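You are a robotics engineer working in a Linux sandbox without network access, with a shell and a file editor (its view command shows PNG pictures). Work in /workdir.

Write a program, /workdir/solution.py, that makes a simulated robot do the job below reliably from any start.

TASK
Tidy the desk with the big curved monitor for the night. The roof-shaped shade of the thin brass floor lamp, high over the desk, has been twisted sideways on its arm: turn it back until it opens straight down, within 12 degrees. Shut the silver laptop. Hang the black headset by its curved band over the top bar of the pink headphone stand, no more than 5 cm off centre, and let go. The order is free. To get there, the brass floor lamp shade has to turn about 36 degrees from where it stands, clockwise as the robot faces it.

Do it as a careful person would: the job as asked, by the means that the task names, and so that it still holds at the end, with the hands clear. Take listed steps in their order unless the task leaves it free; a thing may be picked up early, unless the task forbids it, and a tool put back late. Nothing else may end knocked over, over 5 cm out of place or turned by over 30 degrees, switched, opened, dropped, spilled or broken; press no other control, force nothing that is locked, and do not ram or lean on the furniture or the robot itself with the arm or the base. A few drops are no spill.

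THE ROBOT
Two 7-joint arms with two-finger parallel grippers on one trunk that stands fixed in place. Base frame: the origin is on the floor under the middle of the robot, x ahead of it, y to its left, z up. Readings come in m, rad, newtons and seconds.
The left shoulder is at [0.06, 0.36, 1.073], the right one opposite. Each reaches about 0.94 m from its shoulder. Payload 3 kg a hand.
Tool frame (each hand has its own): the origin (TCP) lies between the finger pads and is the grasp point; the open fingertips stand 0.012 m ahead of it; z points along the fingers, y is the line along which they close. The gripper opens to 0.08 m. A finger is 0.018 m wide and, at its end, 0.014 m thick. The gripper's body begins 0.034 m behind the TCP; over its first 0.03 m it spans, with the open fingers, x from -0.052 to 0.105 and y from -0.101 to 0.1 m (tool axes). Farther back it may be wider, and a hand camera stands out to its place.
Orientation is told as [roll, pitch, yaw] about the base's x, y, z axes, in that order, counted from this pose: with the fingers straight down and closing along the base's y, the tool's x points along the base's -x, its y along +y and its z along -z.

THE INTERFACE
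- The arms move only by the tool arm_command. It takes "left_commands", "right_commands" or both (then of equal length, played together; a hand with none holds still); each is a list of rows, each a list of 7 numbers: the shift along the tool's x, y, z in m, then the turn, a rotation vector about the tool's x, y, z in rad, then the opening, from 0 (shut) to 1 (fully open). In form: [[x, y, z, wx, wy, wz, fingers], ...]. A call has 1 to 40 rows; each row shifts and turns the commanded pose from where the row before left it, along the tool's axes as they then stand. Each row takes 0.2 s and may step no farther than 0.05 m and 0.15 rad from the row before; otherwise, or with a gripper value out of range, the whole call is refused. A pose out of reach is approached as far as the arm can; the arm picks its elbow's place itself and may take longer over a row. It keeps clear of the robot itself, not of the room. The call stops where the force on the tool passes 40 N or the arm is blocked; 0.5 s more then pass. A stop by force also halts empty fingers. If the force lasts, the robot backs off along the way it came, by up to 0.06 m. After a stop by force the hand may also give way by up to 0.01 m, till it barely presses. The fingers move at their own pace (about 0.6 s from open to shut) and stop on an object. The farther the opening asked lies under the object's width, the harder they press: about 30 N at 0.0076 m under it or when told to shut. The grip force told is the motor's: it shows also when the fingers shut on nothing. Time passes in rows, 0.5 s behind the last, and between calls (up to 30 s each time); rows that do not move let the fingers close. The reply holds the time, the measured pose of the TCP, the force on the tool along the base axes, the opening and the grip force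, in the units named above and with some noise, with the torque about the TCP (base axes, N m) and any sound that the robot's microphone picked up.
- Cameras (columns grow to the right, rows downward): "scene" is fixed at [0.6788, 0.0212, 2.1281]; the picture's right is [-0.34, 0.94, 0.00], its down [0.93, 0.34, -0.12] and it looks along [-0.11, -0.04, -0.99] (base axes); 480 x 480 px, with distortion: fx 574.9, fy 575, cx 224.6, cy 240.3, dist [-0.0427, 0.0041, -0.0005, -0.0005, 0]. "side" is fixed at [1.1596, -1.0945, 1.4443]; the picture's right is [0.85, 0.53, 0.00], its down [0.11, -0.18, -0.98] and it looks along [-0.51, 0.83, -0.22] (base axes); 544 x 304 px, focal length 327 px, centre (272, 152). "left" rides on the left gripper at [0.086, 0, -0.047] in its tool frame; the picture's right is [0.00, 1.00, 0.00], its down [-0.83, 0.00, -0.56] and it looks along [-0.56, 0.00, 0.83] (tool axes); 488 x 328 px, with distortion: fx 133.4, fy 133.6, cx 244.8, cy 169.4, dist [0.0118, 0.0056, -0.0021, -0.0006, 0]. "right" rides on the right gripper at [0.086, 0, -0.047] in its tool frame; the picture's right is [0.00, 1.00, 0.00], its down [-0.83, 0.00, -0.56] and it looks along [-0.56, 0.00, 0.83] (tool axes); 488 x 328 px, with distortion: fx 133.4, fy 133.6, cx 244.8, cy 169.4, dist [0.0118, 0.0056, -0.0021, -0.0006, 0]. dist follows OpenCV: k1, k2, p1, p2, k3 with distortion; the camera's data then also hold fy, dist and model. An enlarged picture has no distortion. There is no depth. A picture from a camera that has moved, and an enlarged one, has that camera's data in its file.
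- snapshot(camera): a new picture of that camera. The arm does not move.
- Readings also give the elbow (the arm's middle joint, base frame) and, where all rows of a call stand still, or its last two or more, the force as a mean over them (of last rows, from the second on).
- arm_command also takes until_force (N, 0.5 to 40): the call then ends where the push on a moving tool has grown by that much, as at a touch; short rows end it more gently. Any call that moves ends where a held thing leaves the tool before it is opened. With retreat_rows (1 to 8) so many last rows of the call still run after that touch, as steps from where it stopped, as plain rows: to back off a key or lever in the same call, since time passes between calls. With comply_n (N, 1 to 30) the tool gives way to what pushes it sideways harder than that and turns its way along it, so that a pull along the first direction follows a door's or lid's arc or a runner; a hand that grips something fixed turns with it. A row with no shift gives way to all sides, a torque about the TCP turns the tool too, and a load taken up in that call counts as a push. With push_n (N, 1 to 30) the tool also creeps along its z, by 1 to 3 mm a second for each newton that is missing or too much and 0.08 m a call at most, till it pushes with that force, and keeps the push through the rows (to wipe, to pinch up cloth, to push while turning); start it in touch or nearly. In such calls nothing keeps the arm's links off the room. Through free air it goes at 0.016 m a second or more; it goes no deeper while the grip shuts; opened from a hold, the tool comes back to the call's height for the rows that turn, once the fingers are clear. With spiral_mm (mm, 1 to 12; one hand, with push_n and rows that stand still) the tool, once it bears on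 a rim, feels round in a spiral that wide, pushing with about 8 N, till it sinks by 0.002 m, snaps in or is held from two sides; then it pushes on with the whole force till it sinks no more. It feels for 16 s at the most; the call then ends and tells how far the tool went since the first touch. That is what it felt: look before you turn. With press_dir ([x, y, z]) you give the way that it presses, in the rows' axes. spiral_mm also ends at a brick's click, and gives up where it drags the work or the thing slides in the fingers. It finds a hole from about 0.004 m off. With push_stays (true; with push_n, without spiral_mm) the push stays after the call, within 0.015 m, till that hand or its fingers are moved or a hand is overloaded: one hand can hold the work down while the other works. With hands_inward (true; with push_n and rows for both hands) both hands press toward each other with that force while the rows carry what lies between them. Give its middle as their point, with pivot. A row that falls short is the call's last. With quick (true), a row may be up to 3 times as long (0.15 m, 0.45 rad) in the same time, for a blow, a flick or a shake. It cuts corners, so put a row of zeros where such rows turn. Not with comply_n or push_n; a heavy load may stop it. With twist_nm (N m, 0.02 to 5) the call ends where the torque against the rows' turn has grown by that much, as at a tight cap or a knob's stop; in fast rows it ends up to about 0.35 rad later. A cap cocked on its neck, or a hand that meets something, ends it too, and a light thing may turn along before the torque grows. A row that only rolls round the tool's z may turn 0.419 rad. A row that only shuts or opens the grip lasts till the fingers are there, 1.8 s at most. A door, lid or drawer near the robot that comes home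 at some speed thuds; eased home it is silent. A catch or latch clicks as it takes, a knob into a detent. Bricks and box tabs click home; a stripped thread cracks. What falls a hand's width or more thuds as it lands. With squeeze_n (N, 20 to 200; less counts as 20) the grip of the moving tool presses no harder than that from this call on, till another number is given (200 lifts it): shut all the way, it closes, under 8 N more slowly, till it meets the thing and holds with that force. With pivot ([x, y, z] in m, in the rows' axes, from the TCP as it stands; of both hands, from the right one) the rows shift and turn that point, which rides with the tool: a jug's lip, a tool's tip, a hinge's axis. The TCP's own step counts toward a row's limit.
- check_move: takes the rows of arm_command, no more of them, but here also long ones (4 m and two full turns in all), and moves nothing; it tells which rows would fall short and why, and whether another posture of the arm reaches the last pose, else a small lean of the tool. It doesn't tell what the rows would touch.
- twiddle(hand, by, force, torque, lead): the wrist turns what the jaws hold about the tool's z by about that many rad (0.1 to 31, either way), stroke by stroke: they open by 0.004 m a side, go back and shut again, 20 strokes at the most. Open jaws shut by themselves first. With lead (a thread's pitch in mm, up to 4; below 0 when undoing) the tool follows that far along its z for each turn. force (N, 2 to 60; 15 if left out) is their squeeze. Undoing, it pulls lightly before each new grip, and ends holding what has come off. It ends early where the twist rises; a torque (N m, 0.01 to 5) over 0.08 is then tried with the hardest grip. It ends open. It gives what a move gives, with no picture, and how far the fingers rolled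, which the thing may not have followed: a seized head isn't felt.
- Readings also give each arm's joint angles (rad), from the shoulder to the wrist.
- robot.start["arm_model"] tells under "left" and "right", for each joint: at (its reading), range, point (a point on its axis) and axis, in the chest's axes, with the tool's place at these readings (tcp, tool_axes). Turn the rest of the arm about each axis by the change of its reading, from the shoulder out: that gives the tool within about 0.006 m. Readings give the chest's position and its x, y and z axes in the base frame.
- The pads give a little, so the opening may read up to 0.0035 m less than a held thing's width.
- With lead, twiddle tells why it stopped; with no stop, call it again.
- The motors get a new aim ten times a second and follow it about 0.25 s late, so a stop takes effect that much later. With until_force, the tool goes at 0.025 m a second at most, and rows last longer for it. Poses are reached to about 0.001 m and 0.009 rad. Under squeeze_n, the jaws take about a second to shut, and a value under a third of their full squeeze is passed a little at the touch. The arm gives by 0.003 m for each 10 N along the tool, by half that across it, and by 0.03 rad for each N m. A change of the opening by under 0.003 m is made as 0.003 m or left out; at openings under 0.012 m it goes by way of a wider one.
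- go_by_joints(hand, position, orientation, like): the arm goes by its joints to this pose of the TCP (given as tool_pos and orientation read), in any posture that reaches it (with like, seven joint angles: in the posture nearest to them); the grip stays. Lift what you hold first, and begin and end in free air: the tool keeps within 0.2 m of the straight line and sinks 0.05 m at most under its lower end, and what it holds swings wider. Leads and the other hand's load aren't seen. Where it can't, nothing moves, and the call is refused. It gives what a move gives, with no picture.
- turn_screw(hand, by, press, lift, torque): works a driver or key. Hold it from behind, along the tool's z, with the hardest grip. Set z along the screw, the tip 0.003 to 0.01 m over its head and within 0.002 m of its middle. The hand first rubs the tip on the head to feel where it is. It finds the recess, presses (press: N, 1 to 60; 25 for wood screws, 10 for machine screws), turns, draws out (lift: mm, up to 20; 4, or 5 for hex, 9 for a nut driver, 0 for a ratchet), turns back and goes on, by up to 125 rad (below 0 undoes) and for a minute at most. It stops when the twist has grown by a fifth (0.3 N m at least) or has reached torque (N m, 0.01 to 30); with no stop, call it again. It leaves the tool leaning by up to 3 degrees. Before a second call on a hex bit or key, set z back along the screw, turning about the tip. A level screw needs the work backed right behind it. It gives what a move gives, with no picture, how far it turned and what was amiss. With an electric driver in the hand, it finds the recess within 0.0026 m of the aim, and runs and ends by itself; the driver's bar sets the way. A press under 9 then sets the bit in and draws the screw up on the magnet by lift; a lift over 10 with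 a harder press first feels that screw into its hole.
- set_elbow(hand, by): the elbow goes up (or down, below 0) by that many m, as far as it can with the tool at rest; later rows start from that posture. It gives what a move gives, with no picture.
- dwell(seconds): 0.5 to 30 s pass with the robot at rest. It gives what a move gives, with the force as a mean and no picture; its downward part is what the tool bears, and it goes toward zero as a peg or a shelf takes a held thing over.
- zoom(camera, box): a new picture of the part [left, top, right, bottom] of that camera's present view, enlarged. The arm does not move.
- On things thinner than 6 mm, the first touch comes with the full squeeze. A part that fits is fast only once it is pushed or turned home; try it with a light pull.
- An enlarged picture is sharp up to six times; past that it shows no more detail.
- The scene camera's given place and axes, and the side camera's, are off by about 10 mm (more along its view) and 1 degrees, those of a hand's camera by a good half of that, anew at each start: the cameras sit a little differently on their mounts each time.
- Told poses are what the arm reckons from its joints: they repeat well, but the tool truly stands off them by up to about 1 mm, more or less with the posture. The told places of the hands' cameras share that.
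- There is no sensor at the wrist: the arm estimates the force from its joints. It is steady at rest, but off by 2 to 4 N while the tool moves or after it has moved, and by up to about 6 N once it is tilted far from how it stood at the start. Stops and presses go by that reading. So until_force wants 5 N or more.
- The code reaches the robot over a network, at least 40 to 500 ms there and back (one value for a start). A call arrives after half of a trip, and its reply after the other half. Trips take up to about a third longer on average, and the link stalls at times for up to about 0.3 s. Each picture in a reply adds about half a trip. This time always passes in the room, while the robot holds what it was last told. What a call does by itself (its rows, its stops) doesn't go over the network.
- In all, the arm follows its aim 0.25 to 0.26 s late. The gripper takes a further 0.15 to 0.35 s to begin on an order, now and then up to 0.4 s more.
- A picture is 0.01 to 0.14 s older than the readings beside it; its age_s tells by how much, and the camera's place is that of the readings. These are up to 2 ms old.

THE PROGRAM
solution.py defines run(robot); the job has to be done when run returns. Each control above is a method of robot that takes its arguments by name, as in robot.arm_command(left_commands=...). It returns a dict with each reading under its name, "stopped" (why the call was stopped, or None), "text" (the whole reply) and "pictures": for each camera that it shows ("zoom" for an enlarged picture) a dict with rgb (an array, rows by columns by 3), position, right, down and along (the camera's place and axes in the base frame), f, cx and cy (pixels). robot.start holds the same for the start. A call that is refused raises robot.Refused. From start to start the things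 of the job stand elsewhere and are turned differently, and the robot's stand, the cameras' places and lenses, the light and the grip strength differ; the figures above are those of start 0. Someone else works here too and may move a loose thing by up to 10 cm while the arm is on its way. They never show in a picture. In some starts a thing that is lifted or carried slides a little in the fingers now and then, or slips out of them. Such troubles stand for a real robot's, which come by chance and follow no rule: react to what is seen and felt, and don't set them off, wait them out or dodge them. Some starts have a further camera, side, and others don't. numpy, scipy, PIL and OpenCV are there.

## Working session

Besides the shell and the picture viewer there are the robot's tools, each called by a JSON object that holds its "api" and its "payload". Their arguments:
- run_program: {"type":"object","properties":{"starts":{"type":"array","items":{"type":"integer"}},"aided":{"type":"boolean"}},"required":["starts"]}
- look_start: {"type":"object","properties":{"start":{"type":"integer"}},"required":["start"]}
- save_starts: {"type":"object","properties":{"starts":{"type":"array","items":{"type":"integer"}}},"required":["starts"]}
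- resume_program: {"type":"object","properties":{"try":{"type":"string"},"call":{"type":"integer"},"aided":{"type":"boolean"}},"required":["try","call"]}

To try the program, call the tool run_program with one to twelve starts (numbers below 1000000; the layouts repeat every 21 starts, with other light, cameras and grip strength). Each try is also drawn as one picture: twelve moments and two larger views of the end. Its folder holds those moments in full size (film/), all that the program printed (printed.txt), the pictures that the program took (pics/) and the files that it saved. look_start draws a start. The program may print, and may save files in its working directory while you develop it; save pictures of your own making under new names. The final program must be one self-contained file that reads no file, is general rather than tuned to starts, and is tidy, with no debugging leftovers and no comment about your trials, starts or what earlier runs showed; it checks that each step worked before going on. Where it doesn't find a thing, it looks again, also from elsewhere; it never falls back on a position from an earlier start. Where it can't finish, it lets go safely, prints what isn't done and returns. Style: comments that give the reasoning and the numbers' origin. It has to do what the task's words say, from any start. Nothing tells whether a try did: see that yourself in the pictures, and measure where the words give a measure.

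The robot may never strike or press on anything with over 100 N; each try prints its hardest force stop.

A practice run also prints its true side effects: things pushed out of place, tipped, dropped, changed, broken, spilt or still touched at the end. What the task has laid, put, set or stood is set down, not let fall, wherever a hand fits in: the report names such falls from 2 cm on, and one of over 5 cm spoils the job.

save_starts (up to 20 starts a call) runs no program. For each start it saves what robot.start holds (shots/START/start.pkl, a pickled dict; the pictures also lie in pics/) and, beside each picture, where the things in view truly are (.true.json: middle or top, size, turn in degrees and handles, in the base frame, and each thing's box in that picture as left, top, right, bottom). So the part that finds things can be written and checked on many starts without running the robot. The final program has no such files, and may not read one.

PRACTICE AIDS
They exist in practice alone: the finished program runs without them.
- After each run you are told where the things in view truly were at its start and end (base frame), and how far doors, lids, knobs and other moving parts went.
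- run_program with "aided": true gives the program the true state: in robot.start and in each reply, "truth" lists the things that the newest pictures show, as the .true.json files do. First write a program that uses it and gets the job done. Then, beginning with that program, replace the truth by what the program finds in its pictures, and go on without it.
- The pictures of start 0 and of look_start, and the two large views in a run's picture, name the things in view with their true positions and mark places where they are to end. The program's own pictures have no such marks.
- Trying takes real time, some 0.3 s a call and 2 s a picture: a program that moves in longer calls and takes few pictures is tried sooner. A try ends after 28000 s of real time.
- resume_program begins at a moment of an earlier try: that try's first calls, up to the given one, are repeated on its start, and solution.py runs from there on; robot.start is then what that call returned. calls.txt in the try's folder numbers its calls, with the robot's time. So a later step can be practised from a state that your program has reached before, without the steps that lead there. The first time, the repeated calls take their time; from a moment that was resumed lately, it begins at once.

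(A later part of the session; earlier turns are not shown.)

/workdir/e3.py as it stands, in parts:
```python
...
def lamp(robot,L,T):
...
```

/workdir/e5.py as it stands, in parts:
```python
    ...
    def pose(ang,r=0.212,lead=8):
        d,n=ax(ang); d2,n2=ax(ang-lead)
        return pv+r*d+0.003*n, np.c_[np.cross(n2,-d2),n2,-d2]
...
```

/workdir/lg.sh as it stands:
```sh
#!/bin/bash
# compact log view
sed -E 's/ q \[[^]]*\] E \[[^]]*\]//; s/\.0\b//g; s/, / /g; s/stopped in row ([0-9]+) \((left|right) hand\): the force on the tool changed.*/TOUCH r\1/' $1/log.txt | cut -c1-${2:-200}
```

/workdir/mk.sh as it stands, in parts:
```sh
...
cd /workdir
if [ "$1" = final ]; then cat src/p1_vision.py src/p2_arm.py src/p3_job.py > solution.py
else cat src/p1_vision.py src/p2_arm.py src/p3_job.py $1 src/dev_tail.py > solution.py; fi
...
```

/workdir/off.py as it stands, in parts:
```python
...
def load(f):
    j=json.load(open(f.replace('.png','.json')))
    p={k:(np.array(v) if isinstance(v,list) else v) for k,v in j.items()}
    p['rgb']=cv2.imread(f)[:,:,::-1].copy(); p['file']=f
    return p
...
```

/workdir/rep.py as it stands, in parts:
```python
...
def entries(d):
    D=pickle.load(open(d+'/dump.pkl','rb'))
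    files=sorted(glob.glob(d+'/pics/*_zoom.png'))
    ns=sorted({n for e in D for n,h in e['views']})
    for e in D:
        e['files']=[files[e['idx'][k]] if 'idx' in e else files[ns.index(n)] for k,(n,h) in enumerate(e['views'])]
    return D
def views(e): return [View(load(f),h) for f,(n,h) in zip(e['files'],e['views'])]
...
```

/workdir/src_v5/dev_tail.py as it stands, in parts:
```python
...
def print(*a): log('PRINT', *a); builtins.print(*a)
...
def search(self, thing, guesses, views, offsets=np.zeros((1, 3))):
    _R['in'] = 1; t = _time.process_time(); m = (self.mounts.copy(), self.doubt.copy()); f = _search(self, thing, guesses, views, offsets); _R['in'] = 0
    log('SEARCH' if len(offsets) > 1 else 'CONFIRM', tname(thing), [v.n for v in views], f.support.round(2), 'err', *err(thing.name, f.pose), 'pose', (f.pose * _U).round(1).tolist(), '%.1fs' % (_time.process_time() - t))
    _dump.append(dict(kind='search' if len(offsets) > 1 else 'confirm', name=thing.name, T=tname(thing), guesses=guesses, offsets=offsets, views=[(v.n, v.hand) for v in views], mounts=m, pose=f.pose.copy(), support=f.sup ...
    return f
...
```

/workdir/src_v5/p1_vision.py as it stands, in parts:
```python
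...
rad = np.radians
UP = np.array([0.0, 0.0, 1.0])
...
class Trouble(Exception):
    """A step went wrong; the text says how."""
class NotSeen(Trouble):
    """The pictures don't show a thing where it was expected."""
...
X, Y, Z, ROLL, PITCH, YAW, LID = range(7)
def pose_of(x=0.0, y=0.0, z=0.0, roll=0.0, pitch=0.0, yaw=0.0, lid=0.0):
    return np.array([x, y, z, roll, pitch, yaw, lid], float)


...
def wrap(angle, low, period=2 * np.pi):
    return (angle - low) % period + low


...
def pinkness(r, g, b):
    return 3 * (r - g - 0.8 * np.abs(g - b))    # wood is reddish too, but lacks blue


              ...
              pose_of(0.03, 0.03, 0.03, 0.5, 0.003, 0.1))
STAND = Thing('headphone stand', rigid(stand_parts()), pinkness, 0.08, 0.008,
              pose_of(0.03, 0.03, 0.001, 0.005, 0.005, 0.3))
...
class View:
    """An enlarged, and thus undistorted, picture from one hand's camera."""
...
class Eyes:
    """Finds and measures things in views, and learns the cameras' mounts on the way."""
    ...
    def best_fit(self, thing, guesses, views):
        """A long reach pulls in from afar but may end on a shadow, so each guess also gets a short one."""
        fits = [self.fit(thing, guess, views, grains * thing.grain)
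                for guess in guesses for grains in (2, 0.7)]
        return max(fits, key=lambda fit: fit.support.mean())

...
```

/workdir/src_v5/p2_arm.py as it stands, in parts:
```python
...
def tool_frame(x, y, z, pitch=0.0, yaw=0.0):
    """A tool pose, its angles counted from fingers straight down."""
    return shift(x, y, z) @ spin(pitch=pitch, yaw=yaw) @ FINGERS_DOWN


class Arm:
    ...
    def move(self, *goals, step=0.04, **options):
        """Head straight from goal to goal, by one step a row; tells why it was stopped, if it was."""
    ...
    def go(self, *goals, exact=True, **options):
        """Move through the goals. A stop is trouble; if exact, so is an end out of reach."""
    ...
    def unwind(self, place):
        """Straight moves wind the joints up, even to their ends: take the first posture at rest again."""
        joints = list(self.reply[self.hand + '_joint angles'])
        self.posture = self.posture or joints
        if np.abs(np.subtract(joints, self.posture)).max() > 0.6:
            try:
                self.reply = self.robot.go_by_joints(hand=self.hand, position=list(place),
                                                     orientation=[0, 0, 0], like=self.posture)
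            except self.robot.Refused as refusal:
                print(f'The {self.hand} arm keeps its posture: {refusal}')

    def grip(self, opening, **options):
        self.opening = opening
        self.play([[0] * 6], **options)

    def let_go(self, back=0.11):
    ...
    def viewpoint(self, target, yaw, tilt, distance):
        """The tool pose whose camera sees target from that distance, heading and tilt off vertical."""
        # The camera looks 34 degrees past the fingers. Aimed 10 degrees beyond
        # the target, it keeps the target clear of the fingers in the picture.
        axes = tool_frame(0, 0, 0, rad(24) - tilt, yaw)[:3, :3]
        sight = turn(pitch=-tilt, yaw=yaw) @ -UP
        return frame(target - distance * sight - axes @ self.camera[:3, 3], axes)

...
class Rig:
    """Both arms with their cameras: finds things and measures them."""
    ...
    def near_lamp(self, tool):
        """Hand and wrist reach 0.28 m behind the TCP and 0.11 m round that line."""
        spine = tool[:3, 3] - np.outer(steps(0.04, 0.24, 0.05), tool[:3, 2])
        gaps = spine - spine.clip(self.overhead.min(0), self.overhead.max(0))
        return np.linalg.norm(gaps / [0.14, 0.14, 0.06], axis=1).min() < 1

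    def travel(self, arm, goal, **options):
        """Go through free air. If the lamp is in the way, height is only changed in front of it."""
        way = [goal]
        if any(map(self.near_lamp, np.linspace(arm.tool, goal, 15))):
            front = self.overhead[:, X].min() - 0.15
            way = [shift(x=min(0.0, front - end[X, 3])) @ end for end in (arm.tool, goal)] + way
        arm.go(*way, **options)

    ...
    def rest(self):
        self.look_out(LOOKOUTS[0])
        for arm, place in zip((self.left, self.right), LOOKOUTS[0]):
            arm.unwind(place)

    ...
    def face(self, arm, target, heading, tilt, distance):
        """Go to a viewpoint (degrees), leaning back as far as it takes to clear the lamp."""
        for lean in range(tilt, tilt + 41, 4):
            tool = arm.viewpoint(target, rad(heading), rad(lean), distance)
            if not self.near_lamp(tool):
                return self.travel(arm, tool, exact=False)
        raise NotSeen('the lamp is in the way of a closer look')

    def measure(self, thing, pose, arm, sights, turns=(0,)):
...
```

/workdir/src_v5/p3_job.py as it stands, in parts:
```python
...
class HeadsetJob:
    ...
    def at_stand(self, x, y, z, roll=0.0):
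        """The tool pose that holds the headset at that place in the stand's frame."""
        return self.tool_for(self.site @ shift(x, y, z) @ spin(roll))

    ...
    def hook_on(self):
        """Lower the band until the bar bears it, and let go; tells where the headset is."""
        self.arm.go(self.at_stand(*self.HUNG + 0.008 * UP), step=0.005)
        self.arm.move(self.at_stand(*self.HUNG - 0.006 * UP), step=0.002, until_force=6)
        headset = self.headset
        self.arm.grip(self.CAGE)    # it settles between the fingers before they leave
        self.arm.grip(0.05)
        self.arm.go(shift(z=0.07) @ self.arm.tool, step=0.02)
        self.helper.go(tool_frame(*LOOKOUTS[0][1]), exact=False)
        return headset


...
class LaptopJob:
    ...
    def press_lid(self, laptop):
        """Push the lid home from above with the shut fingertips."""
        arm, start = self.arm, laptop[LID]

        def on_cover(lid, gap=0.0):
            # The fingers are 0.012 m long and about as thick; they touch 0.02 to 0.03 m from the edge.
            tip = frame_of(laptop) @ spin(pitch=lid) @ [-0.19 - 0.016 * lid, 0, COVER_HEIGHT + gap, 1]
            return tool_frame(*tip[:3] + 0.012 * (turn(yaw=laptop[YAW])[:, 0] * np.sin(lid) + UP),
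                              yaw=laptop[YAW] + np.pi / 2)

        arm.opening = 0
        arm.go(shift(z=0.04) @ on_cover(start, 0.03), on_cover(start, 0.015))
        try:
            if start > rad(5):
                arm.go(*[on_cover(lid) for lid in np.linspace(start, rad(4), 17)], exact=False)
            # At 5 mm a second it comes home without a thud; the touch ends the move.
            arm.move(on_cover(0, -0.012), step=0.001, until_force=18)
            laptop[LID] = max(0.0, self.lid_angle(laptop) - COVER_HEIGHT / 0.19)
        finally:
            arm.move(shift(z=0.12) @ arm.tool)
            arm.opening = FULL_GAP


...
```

```bash
cd /workdir && python3 - <<'EOF'
def sub(f,a,b):
    s=open(f).read(); assert s.count(a)==1,(f,a,s.count(a)); open(f,'w').write(s.replace(a,b))
p1,p2,p3='src/p1_vision.py','src/p2_arm.py','src/p3_job.py'
sub(p1,"""    return 3 * (r - g - 0.8 * np.abs(g - b))    # wood is reddish too, but lacks blue
""","""    # Wood is reddish too, but lacks blue: it gives 0.1, the stand 0.55. The floor
    # under the value keeps the drop from wood to green leaves from counting as an edge.
    return np.maximum(3 * (r - g - 0.8 * np.abs(g - b)), -0.15)
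""")
sub(p1,"pinkness, 0.08, 0.008","pinkness, 0.1, 0.008")
sub(p2,'''        if np.abs(np.subtract(joints, self.posture)).max() > 0.6:
            try:
                self.reply = self.robot.go_by_joints(hand=self.hand, position=list(place),
                                                     orientation=[0, 0, 0], like=self.posture)
            except self.robot.Refused as refusal:
                print(f'The {self.hand} arm keeps its posture: {refusal}')
''','''        if np.abs(np.subtract(joints, self.posture)).max() > 0.6:
            # The hand may swing 0.2 m aside but sinks only 0.05 m, so from up here it clears the lamp.
            high = [*place[:2], 1.48]
            self.go(tool_frame(*high), exact=False)
            try:
                self.reply = self.robot.go_by_joints(hand=self.hand, position=high,
                                                     orientation=[0, 0, 0], like=self.posture)
            except self.robot.Refused as refusal:
                print(f'The {self.hand} arm keeps its posture: {refusal}')
            self.go(tool_frame(*place), exact=False)
''')
sub(p2,'''        """Go to a viewpoint (degrees), leaning back as far as it takes to clear the lamp."""
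        for lean in range(tilt, tilt + 41, 4):
            tool = arm.viewpoint(target, rad(heading), rad(lean), distance)
            if not self.near_lamp(tool):
                return self.travel(arm, tool, exact=False)
        raise NotSeen('the lamp is in the way of a closer look')
''','''        """Go to a viewpoint (degrees), leaning back as far as it takes to have room there."""
        for lean in range(tilt, tilt + 41, 4):
            tool = arm.viewpoint(target, rad(heading), rad(lean), distance)
            # The monitor and the lamp's pole stand farther back than the shade's front end.
            if not self.near_lamp(tool) and tool[X, 3] < self.overhead[:, X].min() + 0.02:
                return self.travel(arm, tool, exact=False)
        raise NotSeen('there is no room for a closer look')
''')
sub(p3,'''        self.arm.move(self.at_stand(*self.HUNG - 0.006 * UP), step=0.002, until_force=6)
        headset = self.headset
''','''        if not self.arm.move(self.at_stand(*self.HUNG - 0.006 * UP), step=0.002, until_force=6):
            raise Trouble('the bar was not felt under the band')
        headset = self.headset
''')
sub(p3,'''            # At 5 mm a second it comes home without a thud; the touch ends the move.
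            arm.move(on_cover(0, -0.012), step=0.001, until_force=18)
''','''            # At 3.5 mm a second it meets its hard stop gently; that touch ends the move.
            arm.move(on_cover(0, -0.01), step=0.0007, until_force=18)
''')
EOF
cat > x_unw.py <<'EOF'

def run(robot):
    rig = Rig(robot)
    rig.right.posture = [0.431, -0.892, -0.284, 2.03, -0.243, 1.972, 0.15]
    rig.rest()
    print(rig.right.reply['right_joint angles'], rig.right.reply['right_tool_pos'])
EOF
./mk.sh x_unw.py; cat t11.py | head -40
```

```text
built
from rep import *
from multiprocessing import Pool
def mk(lo): return STAND._replace(colour=lambda r,g,b: np.maximum(pinkness(r,g,b),lo))
VAR={'c.12':mk(-0.15)._replace(contrast=.12),'c.16':mk(-0.15)._replace(contrast=.16),'c.2':mk(-0.15)._replace(contrast=.2)}
tiles=grid(*[steps(low+0.08,high,0.2) for low,high in zip(DESK_SPACE.min(0),DESK_SPACE.max(0))][:2])
att=HeadsetJob.STAND_KINDS[0][1]; span=steps(-0.1,0.1,STAND.grain)
def far(vs,true,mounts=None):
    out=[]
    for T in VAR.values():
        eyes=Eyes()
        if mounts: eyes.mounts,eyes.doubt=mounts
        f=eyes.search(T,[a+pose_of(*t) for a in att for t in tiles],vs,grid(span,span,[0]))
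        ft=[t for t in tiles if np.abs(t-true[:2]).max()>0.17]
        g=eyes.search(T,[a+pose_of(*t) for a in att for t in ft],vs,grid(span,span,[0]))
        out.append([np.linalg.norm(f.pose[:2]-true[:2])<0.025,f.support.mean(),g.support.mean()])
    return out
def one(d):
    if d.endswith('1013'):
        V=lambda n,h:View(load(d+'/pics/%03d_zoom.png'%n),h)
        return [(d,n,far([V(n,'left'),V(n+1,'right')],np.array([.53,.22]))) for n in (11,24)]
    D=entries(d); S=[e for e in D if e['T']=='STAND']
    out=[]
    for a,b in zip(S,S[1:]):
        if a['kind']=='search' and len(a['views'])==2 and b['kind']=='fit' and b['support'].mean()>0.75 and len(out)<2:
            out.append((d,a['views'][0][0],far(views(a),b['pose'],a['mounts'])))
    return out
ds=[d for d in sorted(glob.glob('runs/02[7-9]*')+glob.glob('runs/03[02]*')) if glob.glob(d+'/dump.pkl')]+['runs/033_start1013']
R=sum(Pool(2).map(one,ds,1),[]); pickle.dump(R,open('t11.pkl','wb'))
A=np.array([r[2] for r in R]); print(A.shape)
for k,n in enumerate(VAR):
    ok=A[:,k,0]>0
    print(n,'found',ok.sum(),'true',np.percentile(A[ok,k,1],[0,5,50]).round(2),'false',np.percentile(A[:,k,2],[50,95,100]).round(2),'margin',np.percentile((A[:,k,1]-A[:,k,2])[ok],[0,5,50]).round(2))
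for r in R:
    if not all(x[0] for x in r[2]): print(r[0],r[1],np.round(r[2],2).tolist())
for name,T in VAR.items():
    res=[]
    for near,p in (((15,17,19),(.278,-.451)),((31,33,35),(.273,-.475))):
        vs=[View(load('runs/033_start1013/pics/%03d_zoom.png'%n),'left') for n in near]
        res.append(Eyes().best_fit(T,[pose_of(*p,.721,yaw=rad(y)) for y in range(-180,180,30)],vs).support.mean())
    print(name,'near false',np.round(res,2))
```

{"api": "resume_program", "payload": {"try": "033_start1018", "call": 86}}

```text
start 1018: the program ran to its end; ended at 183 s after 6 calls; force stops 0; side effects: none; picture: runs/039_start1018/film.png
truly, at the start (base frame, m): brass floor lamp shade middle [0.611, -0.033, 1.32], turned to -36.0 degrees (shut -40.0, open 40.0); silver laptop lid middle [0.685, -0.342, 0.844], turned to 104.1 degrees (shut 0.0, open 130.0); headset middle [0.312, -0.056, 0.813], turned -5.0 degrees; headphone stand middle [0.428, 0.12, 0.812], turned -90.0 degrees; brass floor lamp switch middle [0.741, -0.04, 1.337], turned to -12.0 degrees (shut -12.0, open 12.0)
truly, at the end (base frame, m): brass floor lamp shade middle [0.611, -0.033, 1.32], turned to -36.0 degrees (shut -40.0, open 40.0); silver laptop lid middle [0.56, -0.275, 0.739], turned to -0.0 degrees (shut 0.0, open 130.0); headset middle [0.438, 0.12, 0.828], turned 90.0 degrees; headphone stand middle [0.428, 0.12, 0.812], turned -90.0 degrees
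truly, parts that move: brass floor lamp shade turns from -40 (shut) to 40 (open) degrees: -36 at the start, -36 to -36 on the way, -36 at the end; silver laptop lid turns from 0 (shut) to 130 (open) degrees: 104.1 at the start, -0 to 104.1 on the way, -0 at the end; brass floor lamp switch turns from -12 (shut) to 12 (open) degrees: -12 at the start, -12 to -12 on the way, -12 at the end
[-0.124, -0.815, -0.056, 2.039, -0.044, 1.92, -0.176] [0.3004, -0.4207, 1.3501]
```

```bash
cd /workdir && ./lg.sh runs/039_start1018; grep -o "q \[[^]]*\]" runs/039_start1018/log.txt; cat > t15.py <<'EOF'
from rep import *
from multiprocessing import Pool
def one(d):
    out=[]
    for e in entries(d):
        if e['T']!='STAND' or e['kind']=='search' or e['support'].mean()<0.5: continue
        eyes=Eyes(); eyes.mounts,eyes.doubt=e['mounts']
        vs=views(e)
        f=eyes.best_fit(STAND,[e['guess']],vs) if e['kind']=='fit' and abs(wrap(e['guess'][YAW]-e['pose'][YAW],-np.pi))<0.3 else eyes.search(STAND,e['guesses'],vs) if e['kind']=='confirm' else eyes.best_fit(STAND,[e['pose']],vs)
        out.append((d,e['kind'],len(vs),e['views'][0][0],e['support'].mean(),f.support.mean(),np.linalg.norm(f.pose[:3]-e['pose'][:3])*1000,abs(wrap(f.pose[YAW]-e['pose'][YAW],-np.pi))*57.3))
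    return out
ds=[d for d in sorted(glob.glob('runs/02[7-9]*')+glob.glob('runs/03[02]*')) if glob.glob(d+'/dump.pkl')]
R=sum(Pool(2).map(one,ds,1),[])
for kind,n in (('fit',3),('fit',2),('confirm',2)):
    A=np.array([r[4:] for r in R if r[1]==kind and r[2]==n])
    print(kind,n,len(A),'old',np.percentile(A[:,0],[0,5,50]).round(2),'new',np.percentile(A[:,1],[0,5,50]).round(2),'moved mm',np.percentile(A[:,2],[50,95,100]).round(2),'deg',np.percentile(A[:,3],[50,95,100]).round(2))
for r in sorted(R,key=lambda r:r[5])[:8]: print(r[:4],np.round(r[4:],2))
for near,p in (((15,17,19),(.278,-.451)),((31,33,35),(.273,-.475))):
    vs=[View(load('runs/033_start1013/pics/%03d_zoom.png'%n),'left') for n in near]
    print('false',Eyes().best_fit(STAND,[pose_of(*p,.721,yaw=rad(y)) for y in range(-180,180,30)],vs).support.mean())
EOF
time python3 t15.py
```

```text
  #1 R 4 {} t 175.8 [0.2999 -0.4201 1.4795] [-0 0 0] F [0.6 -0.9 -0.8] gap 0.0801  
  #2 R 0 {'hand': 'right' 'position': [0.3 -0.42 1.48] 'orientation': [0 0 0] 'like': [0.431 -0.892 -0.284 2.03 -0.243 1.972 0.15]} t 181.7 [0.2998 -0.42 1.4802] [0 0 -0] F [0.8 -1.8 -1.3] gap 0.0801 
  #3 R 4 {} t 183.3 [0.3004 -0.4207 1.3501] [0 0 -0] F [-0.1 -2.2 0.3] gap 0.0801  
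PRINT [-0.124 -0.815 -0.056 2.039 -0.044 1.92 -0.176] [0.3004 -0.4207 1.3501]
q [2.1, 0.6, -2.8, 1.4, 0.2, 2.3, -0.6]
q [-0.1, -0.5, -0.1, 1.4, -0.0, 2.2, -0.2]
q [-0.1, -0.8, -0.1, 2.0, -0.0, 1.9, -0.2]
fit 3 104 old [0.55 0.76 0.92] new [0.55 0.73 0.9 ] moved mm [0.15 0.51 0.83] deg [0.03 0.39 8.71]
fit 2 41 old [0.56 0.6  0.65] new [0.49 0.52 0.63] moved mm [0.12 0.39 2.26] deg [0.07 0.5  4.99]
confirm 2 94 old [0.68 0.74 0.89] new [0.7  0.73 0.88] moved mm [0.07 0.57 0.74] deg [0.08 0.34 0.47]
('runs/030_start127', 'fit', 2, 140) [0.56 0.49 0.18 0.23]
('runs/029_start113', 'fit', 2, 105) [0.64 0.5  0.15 0.06]
('runs/028_start65', 'fit', 2, 113) [0.6  0.52 0.13 0.07]
('runs/032_start185', 'fit', 2, 157) [0.57 0.54 0.25 0.11]
('runs/028_start63', 'fit', 3, 599) [0.56 0.55 0.03 0.02]
('runs/028_start63', 'fit', 3, 108) [0.55 0.55 0.03 0.34]
('runs/028_start63', 'fit', 3, 542) [0.57 0.56 0.11 8.71]
('runs/027_start58', 'fit', 2, 180) [0.62 0.56 0.25 0.86]
false 0.16527796244589224
false 0.11467572952373513
real	0m19.617s
user	0m33.865s
sys	0m0.526s
```

```bash
cd /workdir && sed -i 's/pinkness, 0.1, 0.008/pinkness, 0.08, 0.008/' src/p1_vision.py && python3 t15.py && ./mk.sh
```

```text
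fit 3 104 old [0.55 0.76 0.92] new [0.56 0.74 0.92] moved mm [0.15 0.52 0.85] deg [0.02 0.39 2.54]
fit 2 41 old [0.56 0.6  0.65] new [0.52 0.55 0.66] moved mm [0.04 0.22 0.67] deg [0.04 0.22 4.99]
confirm 2 94 old [0.68 0.74 0.89] new [0.71 0.75 0.89] moved mm [0.07 0.56 0.83] deg [0.07 0.35 0.49]
('runs/029_start113', 'fit', 2, 105) [0.64 0.52 0.15 0.02]
('runs/030_start127', 'fit', 2, 140) [0.56 0.53 0.14 0.07]
('runs/028_start65', 'fit', 2, 113) [0.6  0.55 0.26 0.09]
('runs/028_start63', 'fit', 3, 108) [0.55 0.56 0.02 0.41]
('runs/028_start63', 'fit', 3, 599) [0.56 0.56 0.03 0.09]
('runs/028_start63', 'fit', 3, 542) [0.57 0.57 0.   0.  ]
('runs/032_start185', 'fit', 2, 157) [0.57 0.57 0.22 0.12]
('runs/028_start63', 'fit', 3, 41) [0.58 0.59 0.04 0.07]
false 0.18668337135651578
false 0.13017203953887527
built
```

{"api": "run_program", "payload": {"starts": [1013,1020,1021,1022,1023,1024,1025,1026,1027,1028,1034,1055]}}

```text
start 1013: the program ran to its end; ended at 247 s after 149 calls; force stops 0; side effects: none; picture: runs/040_start1013/film.png
truly, at the start (base frame, m): brass floor lamp shade middle [0.711, 0.067, 1.32], turned to -36.0 degrees (shut -40.0, open 40.0); silver laptop lid middle [0.786, -0.242, 0.844], turned to 104.1 degrees (shut 0.0, open 130.0); headset middle [0.46, 0.092, 0.813], turned -94.0 degrees; headphone stand middle [0.528, 0.22, 0.812], turned -90.0 degrees
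truly, at the end (base frame, m): brass floor lamp shade middle [0.71, 0.059, 1.322], turned to -0.6 degrees (shut -40.0, open 40.0); silver laptop lid middle [0.66, -0.175, 0.739], turned to -0.0 degrees (shut 0.0, open 130.0); headset middle [0.538, 0.219, 0.828], turned -90.0 degrees; headphone stand middle [0.528, 0.22, 0.812], turned -90.0 degrees
truly, parts that move: brass floor lamp shade turns from -40 (shut) to 40 (open) degrees: -36 at the start, -36.2 to -0.6 on the way, -0.6 at the end; silver laptop lid turns from 0 (shut) to 130 (open) degrees: 104.1 at the start, -0 to 104.1 on the way, -0 at the end; brass floor lamp switch turns from -12 (shut) to 12 (open) degrees: -12 at the start, -12 to -12 on the way, -12 at the end; silver laptop power button slides from 0 (shut) to 2 (open) mm: -0 at the start, -0 to -0 on the way, -0 at the end; mist diffuser lid turns from 0 (shut) to 100 (open) degrees: -0 at the start, -0 to -0 on the way, -0 at the end; mist diffuser mist button slides from 0 (shut) to 2 (open) mm: -0 at the start, -0 to -0 on the way, -0 at the end
Done.

start 1020: the program ran to its end; ended at 437 s after 197 calls; force stops 0; side effects: none; picture: runs/040_start1020/film.png
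truly, at the start (base frame, m): brass floor lamp shade middle [0.611, -0.033, 1.32], turned to -36.0 degrees (shut -40.0, open 40.0); silver laptop lid middle [0.686, -0.342, 0.844], turned to 104.1 degrees (shut 0.0, open 130.0); headset middle [0.313, -0.146, 0.813], turned -1.0 degrees; headphone stand middle [0.428, 0.12, 0.812], turned -90.0 degrees; brass floor lamp switch middle [0.741, -0.04, 1.337], turned to -12.0 degrees (shut -12.0, open 12.0)
truly, at the end (base frame, m): brass floor lamp shade middle [0.61, -0.04, 1.322], turned to -0.2 degrees (shut -40.0, open 40.0); silver laptop lid middle [0.56, -0.275, 0.739], turned to -0.0 degrees (shut 0.0, open 130.0); headset middle [0.438, 0.122, 0.828], turned -89.0 degrees; headphone stand middle [0.428, 0.12, 0.812], turned -90.0 degrees
truly, parts that move: brass floor lamp shade turns from -40 (shut) to 40 (open) degrees: -36 at the start, -36.1 to -0.2 on the way, -0.2 at the end; silver laptop lid turns from 0 (shut) to 130 (open) degrees: 104.1 at the start, -0 to 104.4 on the way, -0 at the end; brass floor lamp switch turns from -12 (shut) to 12 (open) degrees: -12 at the start, -12 to -12 on the way, -12 at the end; silver laptop power button slides from 0 (shut) to 2 (open) mm: -0 at the start, -0 to -0 on the way, -0 at the end; mist diffuser lid turns from 0 (shut) to 100 (open) degrees: -0 at the start, -0 to -0 on the way, -0 at the end; mist diffuser mist button slides from 0 (shut) to 2 (open) mm: -0 at the start, -0 to -0 on the way, -0 at the end
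Hanging the headset: the left hand was stopped: stopped in row 7 (left hand): the held thing left the tool; the commanded pose is now the measured one
Done.

start 1021: the program ran to its end; ended at 407 s after 196 calls; force stops 0; side effects: none; picture: runs/040_start1021/film.png
truly, at the start (base frame, m): brass floor lamp shade middle [0.611, -0.033, 1.32], turned to -36.0 degrees (shut -40.0, open 40.0); silver laptop lid middle [0.685, -0.342, 0.844], turned to 104.1 degrees (shut 0.0, open 130.0); headset middle [0.317, -0.101, 0.813], turned -177.0 degrees; headphone stand middle [0.428, 0.12, 0.812], turned -90.0 degrees
truly, at the end (base frame, m): brass floor lamp shade middle [0.61, -0.04, 1.322], turned to 0.1 degrees (shut -40.0, open 40.0); silver laptop lid middle [0.561, -0.276, 0.739], turned to -0.0 degrees (shut 0.0, open 130.0); headset middle [0.438, 0.119, 0.828], turned 90.0 degrees; headphone stand middle [0.428, 0.12, 0.812], turned -90.0 degrees
truly, parts that move: brass floor lamp shade turns from -40 (shut) to 40 (open) degrees: -36 at the start, -36 to 0.1 on the way, 0.1 at the end; silver laptop lid turns from 0 (shut) to 130 (open) degrees: 104.1 at the start, -0 to 104.3 on the way, -0 at the end; silver laptop power button slides from 0 (shut) to 2 (open) mm: -0 at the start, -0 to -0 on the way, -0 at the end; brass floor lamp switch turns from -12 (shut) to 12 (open) degrees: -12 at the start, -12 to -12 on the way, -12 at the end; mist diffuser lid turns from 0 (shut) to 100 (open) degrees: -0 at the start, -0 to -0 on the way, -0 at the end; mist diffuser mist button slides from 0 (shut) to 2 (open) mm: -0 at the start, -0 to -0 on the way, -0 at the end
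Hanging the headset: the left hand was stopped: stopped in row 33 (left hand): the held thing left the tool; the commanded pose is now the measured one
Done.

start 1022: the program ran to its end; ended at 219 s after 121 calls; force stops 0; side effects: none; picture: runs/040_start1022/film.png
truly, at the start (base frame, m): brass floor lamp shade middle [0.711, 0.067, 1.32], turned to -36.0 degrees (shut -40.0, open 40.0); silver laptop lid middle [0.786, -0.242, 0.844], turned to 104.1 degrees (shut 0.0, open 130.0); headset middle [0.424, 0.063, 0.813], turned -4.0 degrees; headphone stand middle [0.528, 0.22, 0.812], turned -90.0 degrees
truly, at the end (base frame, m): brass floor lamp shade middle [0.71, 0.061, 1.322], turned to -0.0 degrees (shut -40.0, open 40.0); silver laptop lid middle [0.66, -0.175, 0.739], turned to -0.0 degrees (shut 0.0, open 130.0); headset middle [0.538, 0.22, 0.828], turned 89.0 degrees; headphone stand middle [0.528, 0.22, 0.812], turned -90.0 degrees
truly, parts that move: brass floor lamp shade turns from -40 (shut) to 40 (open) degrees: -36 at the start, -36 to -0 on the way, -0 at the end; silver laptop lid turns from 0 (shut) to 130 (open) degrees: 104.1 at the start, -0 to 104.4 on the way, -0 at the end; brass floor lamp switch turns from -12 (shut) to 12 (open) degrees: -12 at the start, -12 to -12 on the way, -12 at the end; silver laptop power button slides from 0 (shut) to 2 (open) mm: -0 at the start, -0 to -0 on the way, -0 at the end; mist diffuser lid turns from 0 (shut) to 100 (open) degrees: -0 at the start, -0 to -0 on the way, -0 at the end; mist diffuser mist button slides from 0 (shut) to 2 (open) mm: -0 at the start, -0 to -0 on the way, -0 at the end
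Done.

start 1023: the program ran to its end; ended at 229 s after 124 calls; force stops 0; side effects: none; picture: runs/040_start1023/film.png
truly, at the start (base frame, m): brass floor lamp shade middle [0.711, 0.017, 1.32], turned to -36.0 degrees (shut -40.0, open 40.0); silver laptop lid middle [0.785, -0.292, 0.844], turned to 104.1 degrees (shut 0.0, open 130.0); headset middle [0.5, -0.01, 0.813], turned 180.0 degrees; headphone stand middle [0.528, 0.17, 0.812], turned -90.0 degrees
truly, at the end (base frame, m): brass floor lamp shade middle [0.71, 0.011, 1.322], turned to -0.4 degrees (shut -40.0, open 40.0); silver laptop lid middle [0.66, -0.225, 0.739], turned to -0.0 degrees (shut 0.0, open 130.0); headset middle [0.538, 0.17, 0.828], turned -89.0 degrees; headphone stand middle [0.528, 0.17, 0.812], turned -90.0 degrees
truly, parts that move: brass floor lamp shade turns from -40 (shut) to 40 (open) degrees: -36 at the start, -36 to -0.4 on the way, -0.4 at the end; silver laptop lid turns from 0 (shut) to 130 (open) degrees: 104.1 at the start, -0 to 104.1 on the way, -0 at the end; brass floor lamp switch turns from -12 (shut) to 12 (open) degrees: -12 at the start, -12 to -12 on the way, -12 at the end; silver laptop power button slides from 0 (shut) to 2 (open) mm: -0 at the start, -0 to -0 on the way, -0 at the end; mist diffuser lid turns from 0 (shut) to 100 (open) degrees: -0 at the start, -0 to -0 on the way, -0 at the end; mist diffuser mist button slides from 0 (shut) to 2 (open) mm: -0 at the start, -0 to -0 on the way, -0 at the end
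Done.

start 1024: the program ran to its end; ended at 209 s after 121 calls; force stops 0; side effects: none; picture: runs/040_start1024/film.png
truly, at the start (base frame, m): brass floor lamp shade middle [0.661, 0.017, 1.32], turned to -36.0 degrees (shut -40.0, open 40.0); silver laptop lid middle [0.735, -0.292, 0.844], turned to 104.1 degrees (shut 0.0, open 130.0); headset middle [0.45, -0.01, 0.813], turned 180.0 degrees; headphone stand middle [0.478, 0.17, 0.812], turned -90.0 degrees
truly, at the end (base frame, m): brass floor lamp shade middle [0.659, 0.009, 1.322], turned to 0.2 degrees (shut -40.0, open 40.0); silver laptop lid middle [0.61, -0.225, 0.739], turned to -0.0 degrees (shut 0.0, open 130.0); headset middle [0.488, 0.17, 0.828], turned -90.0 degrees; headphone stand middle [0.478, 0.17, 0.812], turned -90.0 degrees
truly, parts that move: brass floor lamp shade turns from -40 (shut) to 40 (open) degrees: -36 at the start, -36 to 0.2 on the way, 0.2 at the end; silver laptop lid turns from 0 (shut) to 130 (open) degrees: 104.1 at the start, -0 to 104.2 on the way, -0 at the end; brass floor lamp switch turns from -12 (shut) to 12 (open) degrees: -12 at the start, -12 to -12 on the way, -12 at the end; silver laptop power button slides from 0 (shut) to 2 (open) mm: -0 at the start, -0 to -0 on the way, -0 at the end; mist diffuser lid turns from 0 (shut) to 100 (open) degrees: -0 at the start, -0 to -0 on the way, -0 at the end; mist diffuser mist button slides from 0 (shut) to 2 (open) mm: -0 at the start, -0 to -0 on the way, -0 at the end
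Done.

start 1025: the program ran to its end; ended at 281 s after 124 calls; force stops 0; side effects: none; picture: runs/040_start1025/film.png
truly, at the start (base frame, m): brass floor lamp shade middle [0.711, 0.017, 1.32], turned to -36.0 degrees (shut -40.0, open 40.0); silver laptop lid middle [0.785, -0.292, 0.844], turned to 104.1 degrees (shut 0.0, open 130.0); headset middle [0.5, -0.01, 0.813], turned 180.0 degrees; headphone stand middle [0.528, 0.17, 0.812], turned -90.0 degrees
truly, at the end (base frame, m): brass floor lamp shade middle [0.709, 0.01, 1.322], turned to -0.5 degrees (shut -40.0, open 40.0); silver laptop lid middle [0.66, -0.225, 0.739], turned to -0.0 degrees (shut 0.0, open 130.0); headset middle [0.538, 0.168, 0.828], turned -91.0 degrees; headphone stand middle [0.528, 0.17, 0.812], turned -90.0 degrees
truly, parts that move: brass floor lamp shade turns from -40 (shut) to 40 (open) degrees: -36 at the start, -36.2 to -0.5 on the way, -0.5 at the end; silver laptop lid turns from 0 (shut) to 130 (open) degrees: 104.1 at the start, -0 to 104.1 on the way, -0 at the end; brass floor lamp switch turns from -12 (shut) to 12 (open) degrees: -12 at the start, -12 to -12 on the way, -12 at the end; silver laptop power button slides from 0 (shut) to 2 (open) mm: -0 at the start, -0 to -0 on the way, -0 at the end; mist diffuser lid turns from 0 (shut) to 100 (open) degrees: -0 at the start, -0 to -0 on the way, -0 at the end; mist diffuser mist button slides from 0 (shut) to 2 (open) mm: -0 at the start, -0 to -0 on the way, -0 at the end
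Done.

start 1026: the program ran to its end; ended at 226 s after 124 calls; force stops 0; side effects: none; picture: runs/040_start1026/film.png
truly, at the start (base frame, m): brass floor lamp shade middle [0.661, 0.017, 1.32], turned to -36.0 degrees (shut -40.0, open 40.0); silver laptop lid middle [0.735, -0.292, 0.844], turned to 104.1 degrees (shut 0.0, open 130.0); headset middle [0.45, -0.01, 0.813], turned 180.0 degrees; headphone stand middle [0.478, 0.17, 0.812], turned -90.0 degrees
truly, at the end (base frame, m): brass floor lamp shade middle [0.659, 0.009, 1.322], turned to -0.2 degrees (shut -40.0, open 40.0); silver laptop lid middle [0.61, -0.225, 0.739], turned to -0.0 degrees (shut 0.0, open 130.0); headset middle [0.488, 0.169, 0.828], turned -91.0 degrees; headphone stand middle [0.478, 0.17, 0.812], turned -90.0 degrees
truly, parts that move: brass floor lamp shade turns from -40 (shut) to 40 (open) degrees: -36 at the start, -36.4 to -0.2 on the way, -0.2 at the end; silver laptop lid turns from 0 (shut) to 130 (open) degrees: 104.1 at the start, -0 to 104.1 on the way, -0 at the end; brass floor lamp switch turns from -12 (shut) to 12 (open) degrees: -12 at the start, -12 to -12 on the way, -12 at the end; silver laptop power button slides from 0 (shut) to 2 (open) mm: -0 at the start, -0 to -0 on the way, -0 at the end; mist diffuser lid turns from 0 (shut) to 100 (open) degrees: -0 at the start, -0 to -0 on the way, -0 at the end; mist diffuser mist button slides from 0 (shut) to 2 (open) mm: -0 at the start, -0 to -0 on the way, -0 at the end
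Done.

start 1027: the program ran to its end; ended at 215 s after 121 calls; force stops 0; side effects: none; picture: runs/040_start1027/film.png
truly, at the start (base frame, m): brass floor lamp shade middle [0.661, 0.017, 1.32], turned to -36.0 degrees (shut -40.0, open 40.0); silver laptop lid middle [0.736, -0.292, 0.844], turned to 104.1 degrees (shut 0.0, open 130.0); headset middle [0.45, -0.01, 0.813], turned -180.0 degrees; headphone stand middle [0.478, 0.17, 0.812], turned -90.0 degrees
truly, at the end (base frame, m): brass floor lamp shade middle [0.66, 0.01, 1.322], turned to -0.6 degrees (shut -40.0, open 40.0); silver laptop lid middle [0.61, -0.225, 0.739], turned to -0.0 degrees (shut 0.0, open 130.0); headset middle [0.488, 0.17, 0.828], turned -90.0 degrees; headphone stand middle [0.478, 0.17, 0.812], turned -90.0 degrees
truly, parts that move: brass floor lamp shade turns from -40 (shut) to 40 (open) degrees: -36 at the start, -36 to -0.6 on the way, -0.6 at the end; silver laptop lid turns from 0 (shut) to 130 (open) degrees: 104.1 at the start, -0 to 104.1 on the way, -0 at the end; brass floor lamp switch turns from -12 (shut) to 12 (open) degrees: -12 at the start, -12 to -12 on the way, -12 at the end; silver laptop power button slides from 0 (shut) to 2 (open) mm: -0 at the start, -0 to -0 on the way, -0 at the end; mist diffuser lid turns from 0 (shut) to 100 (open) degrees: -0 at the start, -0 to -0 on the way, -0 at the end; mist diffuser mist button slides from 0 (shut) to 2 (open) mm: -0 at the start, -0 to -0 on the way, -0 at the end
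Done.

start 1028: the program ran to its end; ended at 219 s after 121 calls; force stops 0; side effects: none; picture: runs/040_start1028/film.png
truly, at the start (base frame, m): brass floor lamp shade middle [0.661, 0.017, 1.32], turned to -36.0 degrees (shut -40.0, open 40.0); silver laptop lid middle [0.735, -0.292, 0.844], turned to 104.1 degrees (shut 0.0, open 130.0); headset middle [0.45, -0.01, 0.813], turned 180.0 degrees; headphone stand middle [0.478, 0.17, 0.812], turned -90.0 degrees
truly, at the end (base frame, m): brass floor lamp shade middle [0.66, 0.011, 1.322], turned to -0.4 degrees (shut -40.0, open 40.0); silver laptop lid middle [0.61, -0.225, 0.739], turned to -0.0 degrees (shut 0.0, open 130.0); headset middle [0.488, 0.17, 0.828], turned -90.0 degrees; headphone stand middle [0.478, 0.17, 0.812], turned -90.0 degrees
truly, parts that move: brass floor lamp shade turns from -40 (shut) to 40 (open) degrees: -36 at the start, -36.1 to -0.4 on the way, -0.4 at the end; silver laptop lid turns from 0 (shut) to 130 (open) degrees: 104.1 at the start, -0 to 104.1 on the way, -0 at the end; brass floor lamp switch turns from -12 (shut) to 12 (open) degrees: -12 at the start, -12 to -12 on the way, -12 at the end; silver laptop power button slides from 0 (shut) to 2 (open) mm: -0 at the start, -0 to -0 on the way, -0 at the end; mist diffuser lid turns from 0 (shut) to 100 (open) degrees: -0 at the start, -0 to -0 on the way, -0 at the end; mist diffuser mist button slides from 0 (shut) to 2 (open) mm: -0 at the start, -0 to -0 on the way, -0 at the end
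Done.

start 1034: the program ran to its end; ended at 200 s after 122 calls; force stops 0; side effects: none; picture: runs/040_start1034/film.png
truly, at the start (base frame, m): brass floor lamp shade middle [0.711, 0.067, 1.32], turned to -36.0 degrees (shut -40.0, open 40.0); silver laptop lid middle [0.786, -0.242, 0.844], turned to 104.1 degrees (shut 0.0, open 130.0); headset middle [0.46, 0.092, 0.813], turned -94.0 degrees; headphone stand middle [0.528, 0.22, 0.812], turned -90.0 degrees
truly, at the end (base frame, m): brass floor lamp shade middle [0.711, 0.06, 1.322], turned to -0.4 degrees (shut -40.0, open 40.0); silver laptop lid middle [0.66, -0.175, 0.739], turned to -0.0 degrees (shut 0.0, open 130.0); headset middle [0.538, 0.221, 0.828], turned -90.0 degrees; headphone stand middle [0.528, 0.22, 0.812], turned -90.0 degrees
truly, parts that move: brass floor lamp shade turns from -40 (shut) to 40 (open) degrees: -36 at the start, -36 to -0.4 on the way, -0.4 at the end; silver laptop lid turns from 0 (shut) to 130 (open) degrees: 104.1 at the start, -0 to 104.1 on the way, -0 at the end; brass floor lamp switch turns from -12 (shut) to 12 (open) degrees: -12 at the start, -12 to -12 on the way, -12 at the end; silver laptop power button slides from 0 (shut) to 2 (open) mm: -0 at the start, -0 to -0 on the way, -0 at the end; mist diffuser lid turns from 0 (shut) to 100 (open) degrees: -0 at the start, -0 to -0 on the way, -0 at the end; mist diffuser mist button slides from 0 (shut) to 2 (open) mm: -0 at the start, -0 to -0 on the way, -0 at the end
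Done.

start 1055: the program ran to its end; ended at 215 s after 122 calls; force stops 0; side effects: none; picture: runs/040_start1055/film.png
truly, at the start (base frame, m): brass floor lamp shade middle [0.711, 0.067, 1.32], turned to -36.0 degrees (shut -40.0, open 40.0); silver laptop lid middle [0.786, -0.242, 0.844], turned to 104.1 degrees (shut 0.0, open 130.0); headset middle [0.46, 0.092, 0.813], turned -94.0 degrees; headphone stand middle [0.528, 0.22, 0.812], turned -90.0 degrees
truly, at the end (base frame, m): brass floor lamp shade middle [0.71, 0.06, 1.322], turned to -0.5 degrees (shut -40.0, open 40.0); silver laptop lid middle [0.66, -0.175, 0.739], turned to -0.0 degrees (shut 0.0, open 130.0); headset middle [0.538, 0.22, 0.828], turned -91.0 degrees; headphone stand middle [0.528, 0.22, 0.812], turned -90.0 degrees
truly, parts that move: brass floor lamp shade turns from -40 (shut) to 40 (open) degrees: -36 at the start, -36.1 to -0.5 on the way, -0.5 at the end; silver laptop lid turns from 0 (shut) to 130 (open) degrees: 104.1 at the start, -0 to 104.1 on the way, -0 at the end; brass floor lamp switch turns from -12 (shut) to 12 (open) degrees: -12 at the start, -12 to -12 on the way, -12 at the end; silver laptop power button slides from 0 (shut) to 2 (open) mm: -0 at the start, -0 to -0 on the way, -0 at the end; mist diffuser lid turns from 0 (shut) to 100 (open) degrees: -0 at the start, -0 to -0 on the way, -0 at the end; mist diffuser mist button slides from 0 (shut) to 2 (open) mm: -0 at the start, -0 to -0 on the way, -0 at the end
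Done.
```

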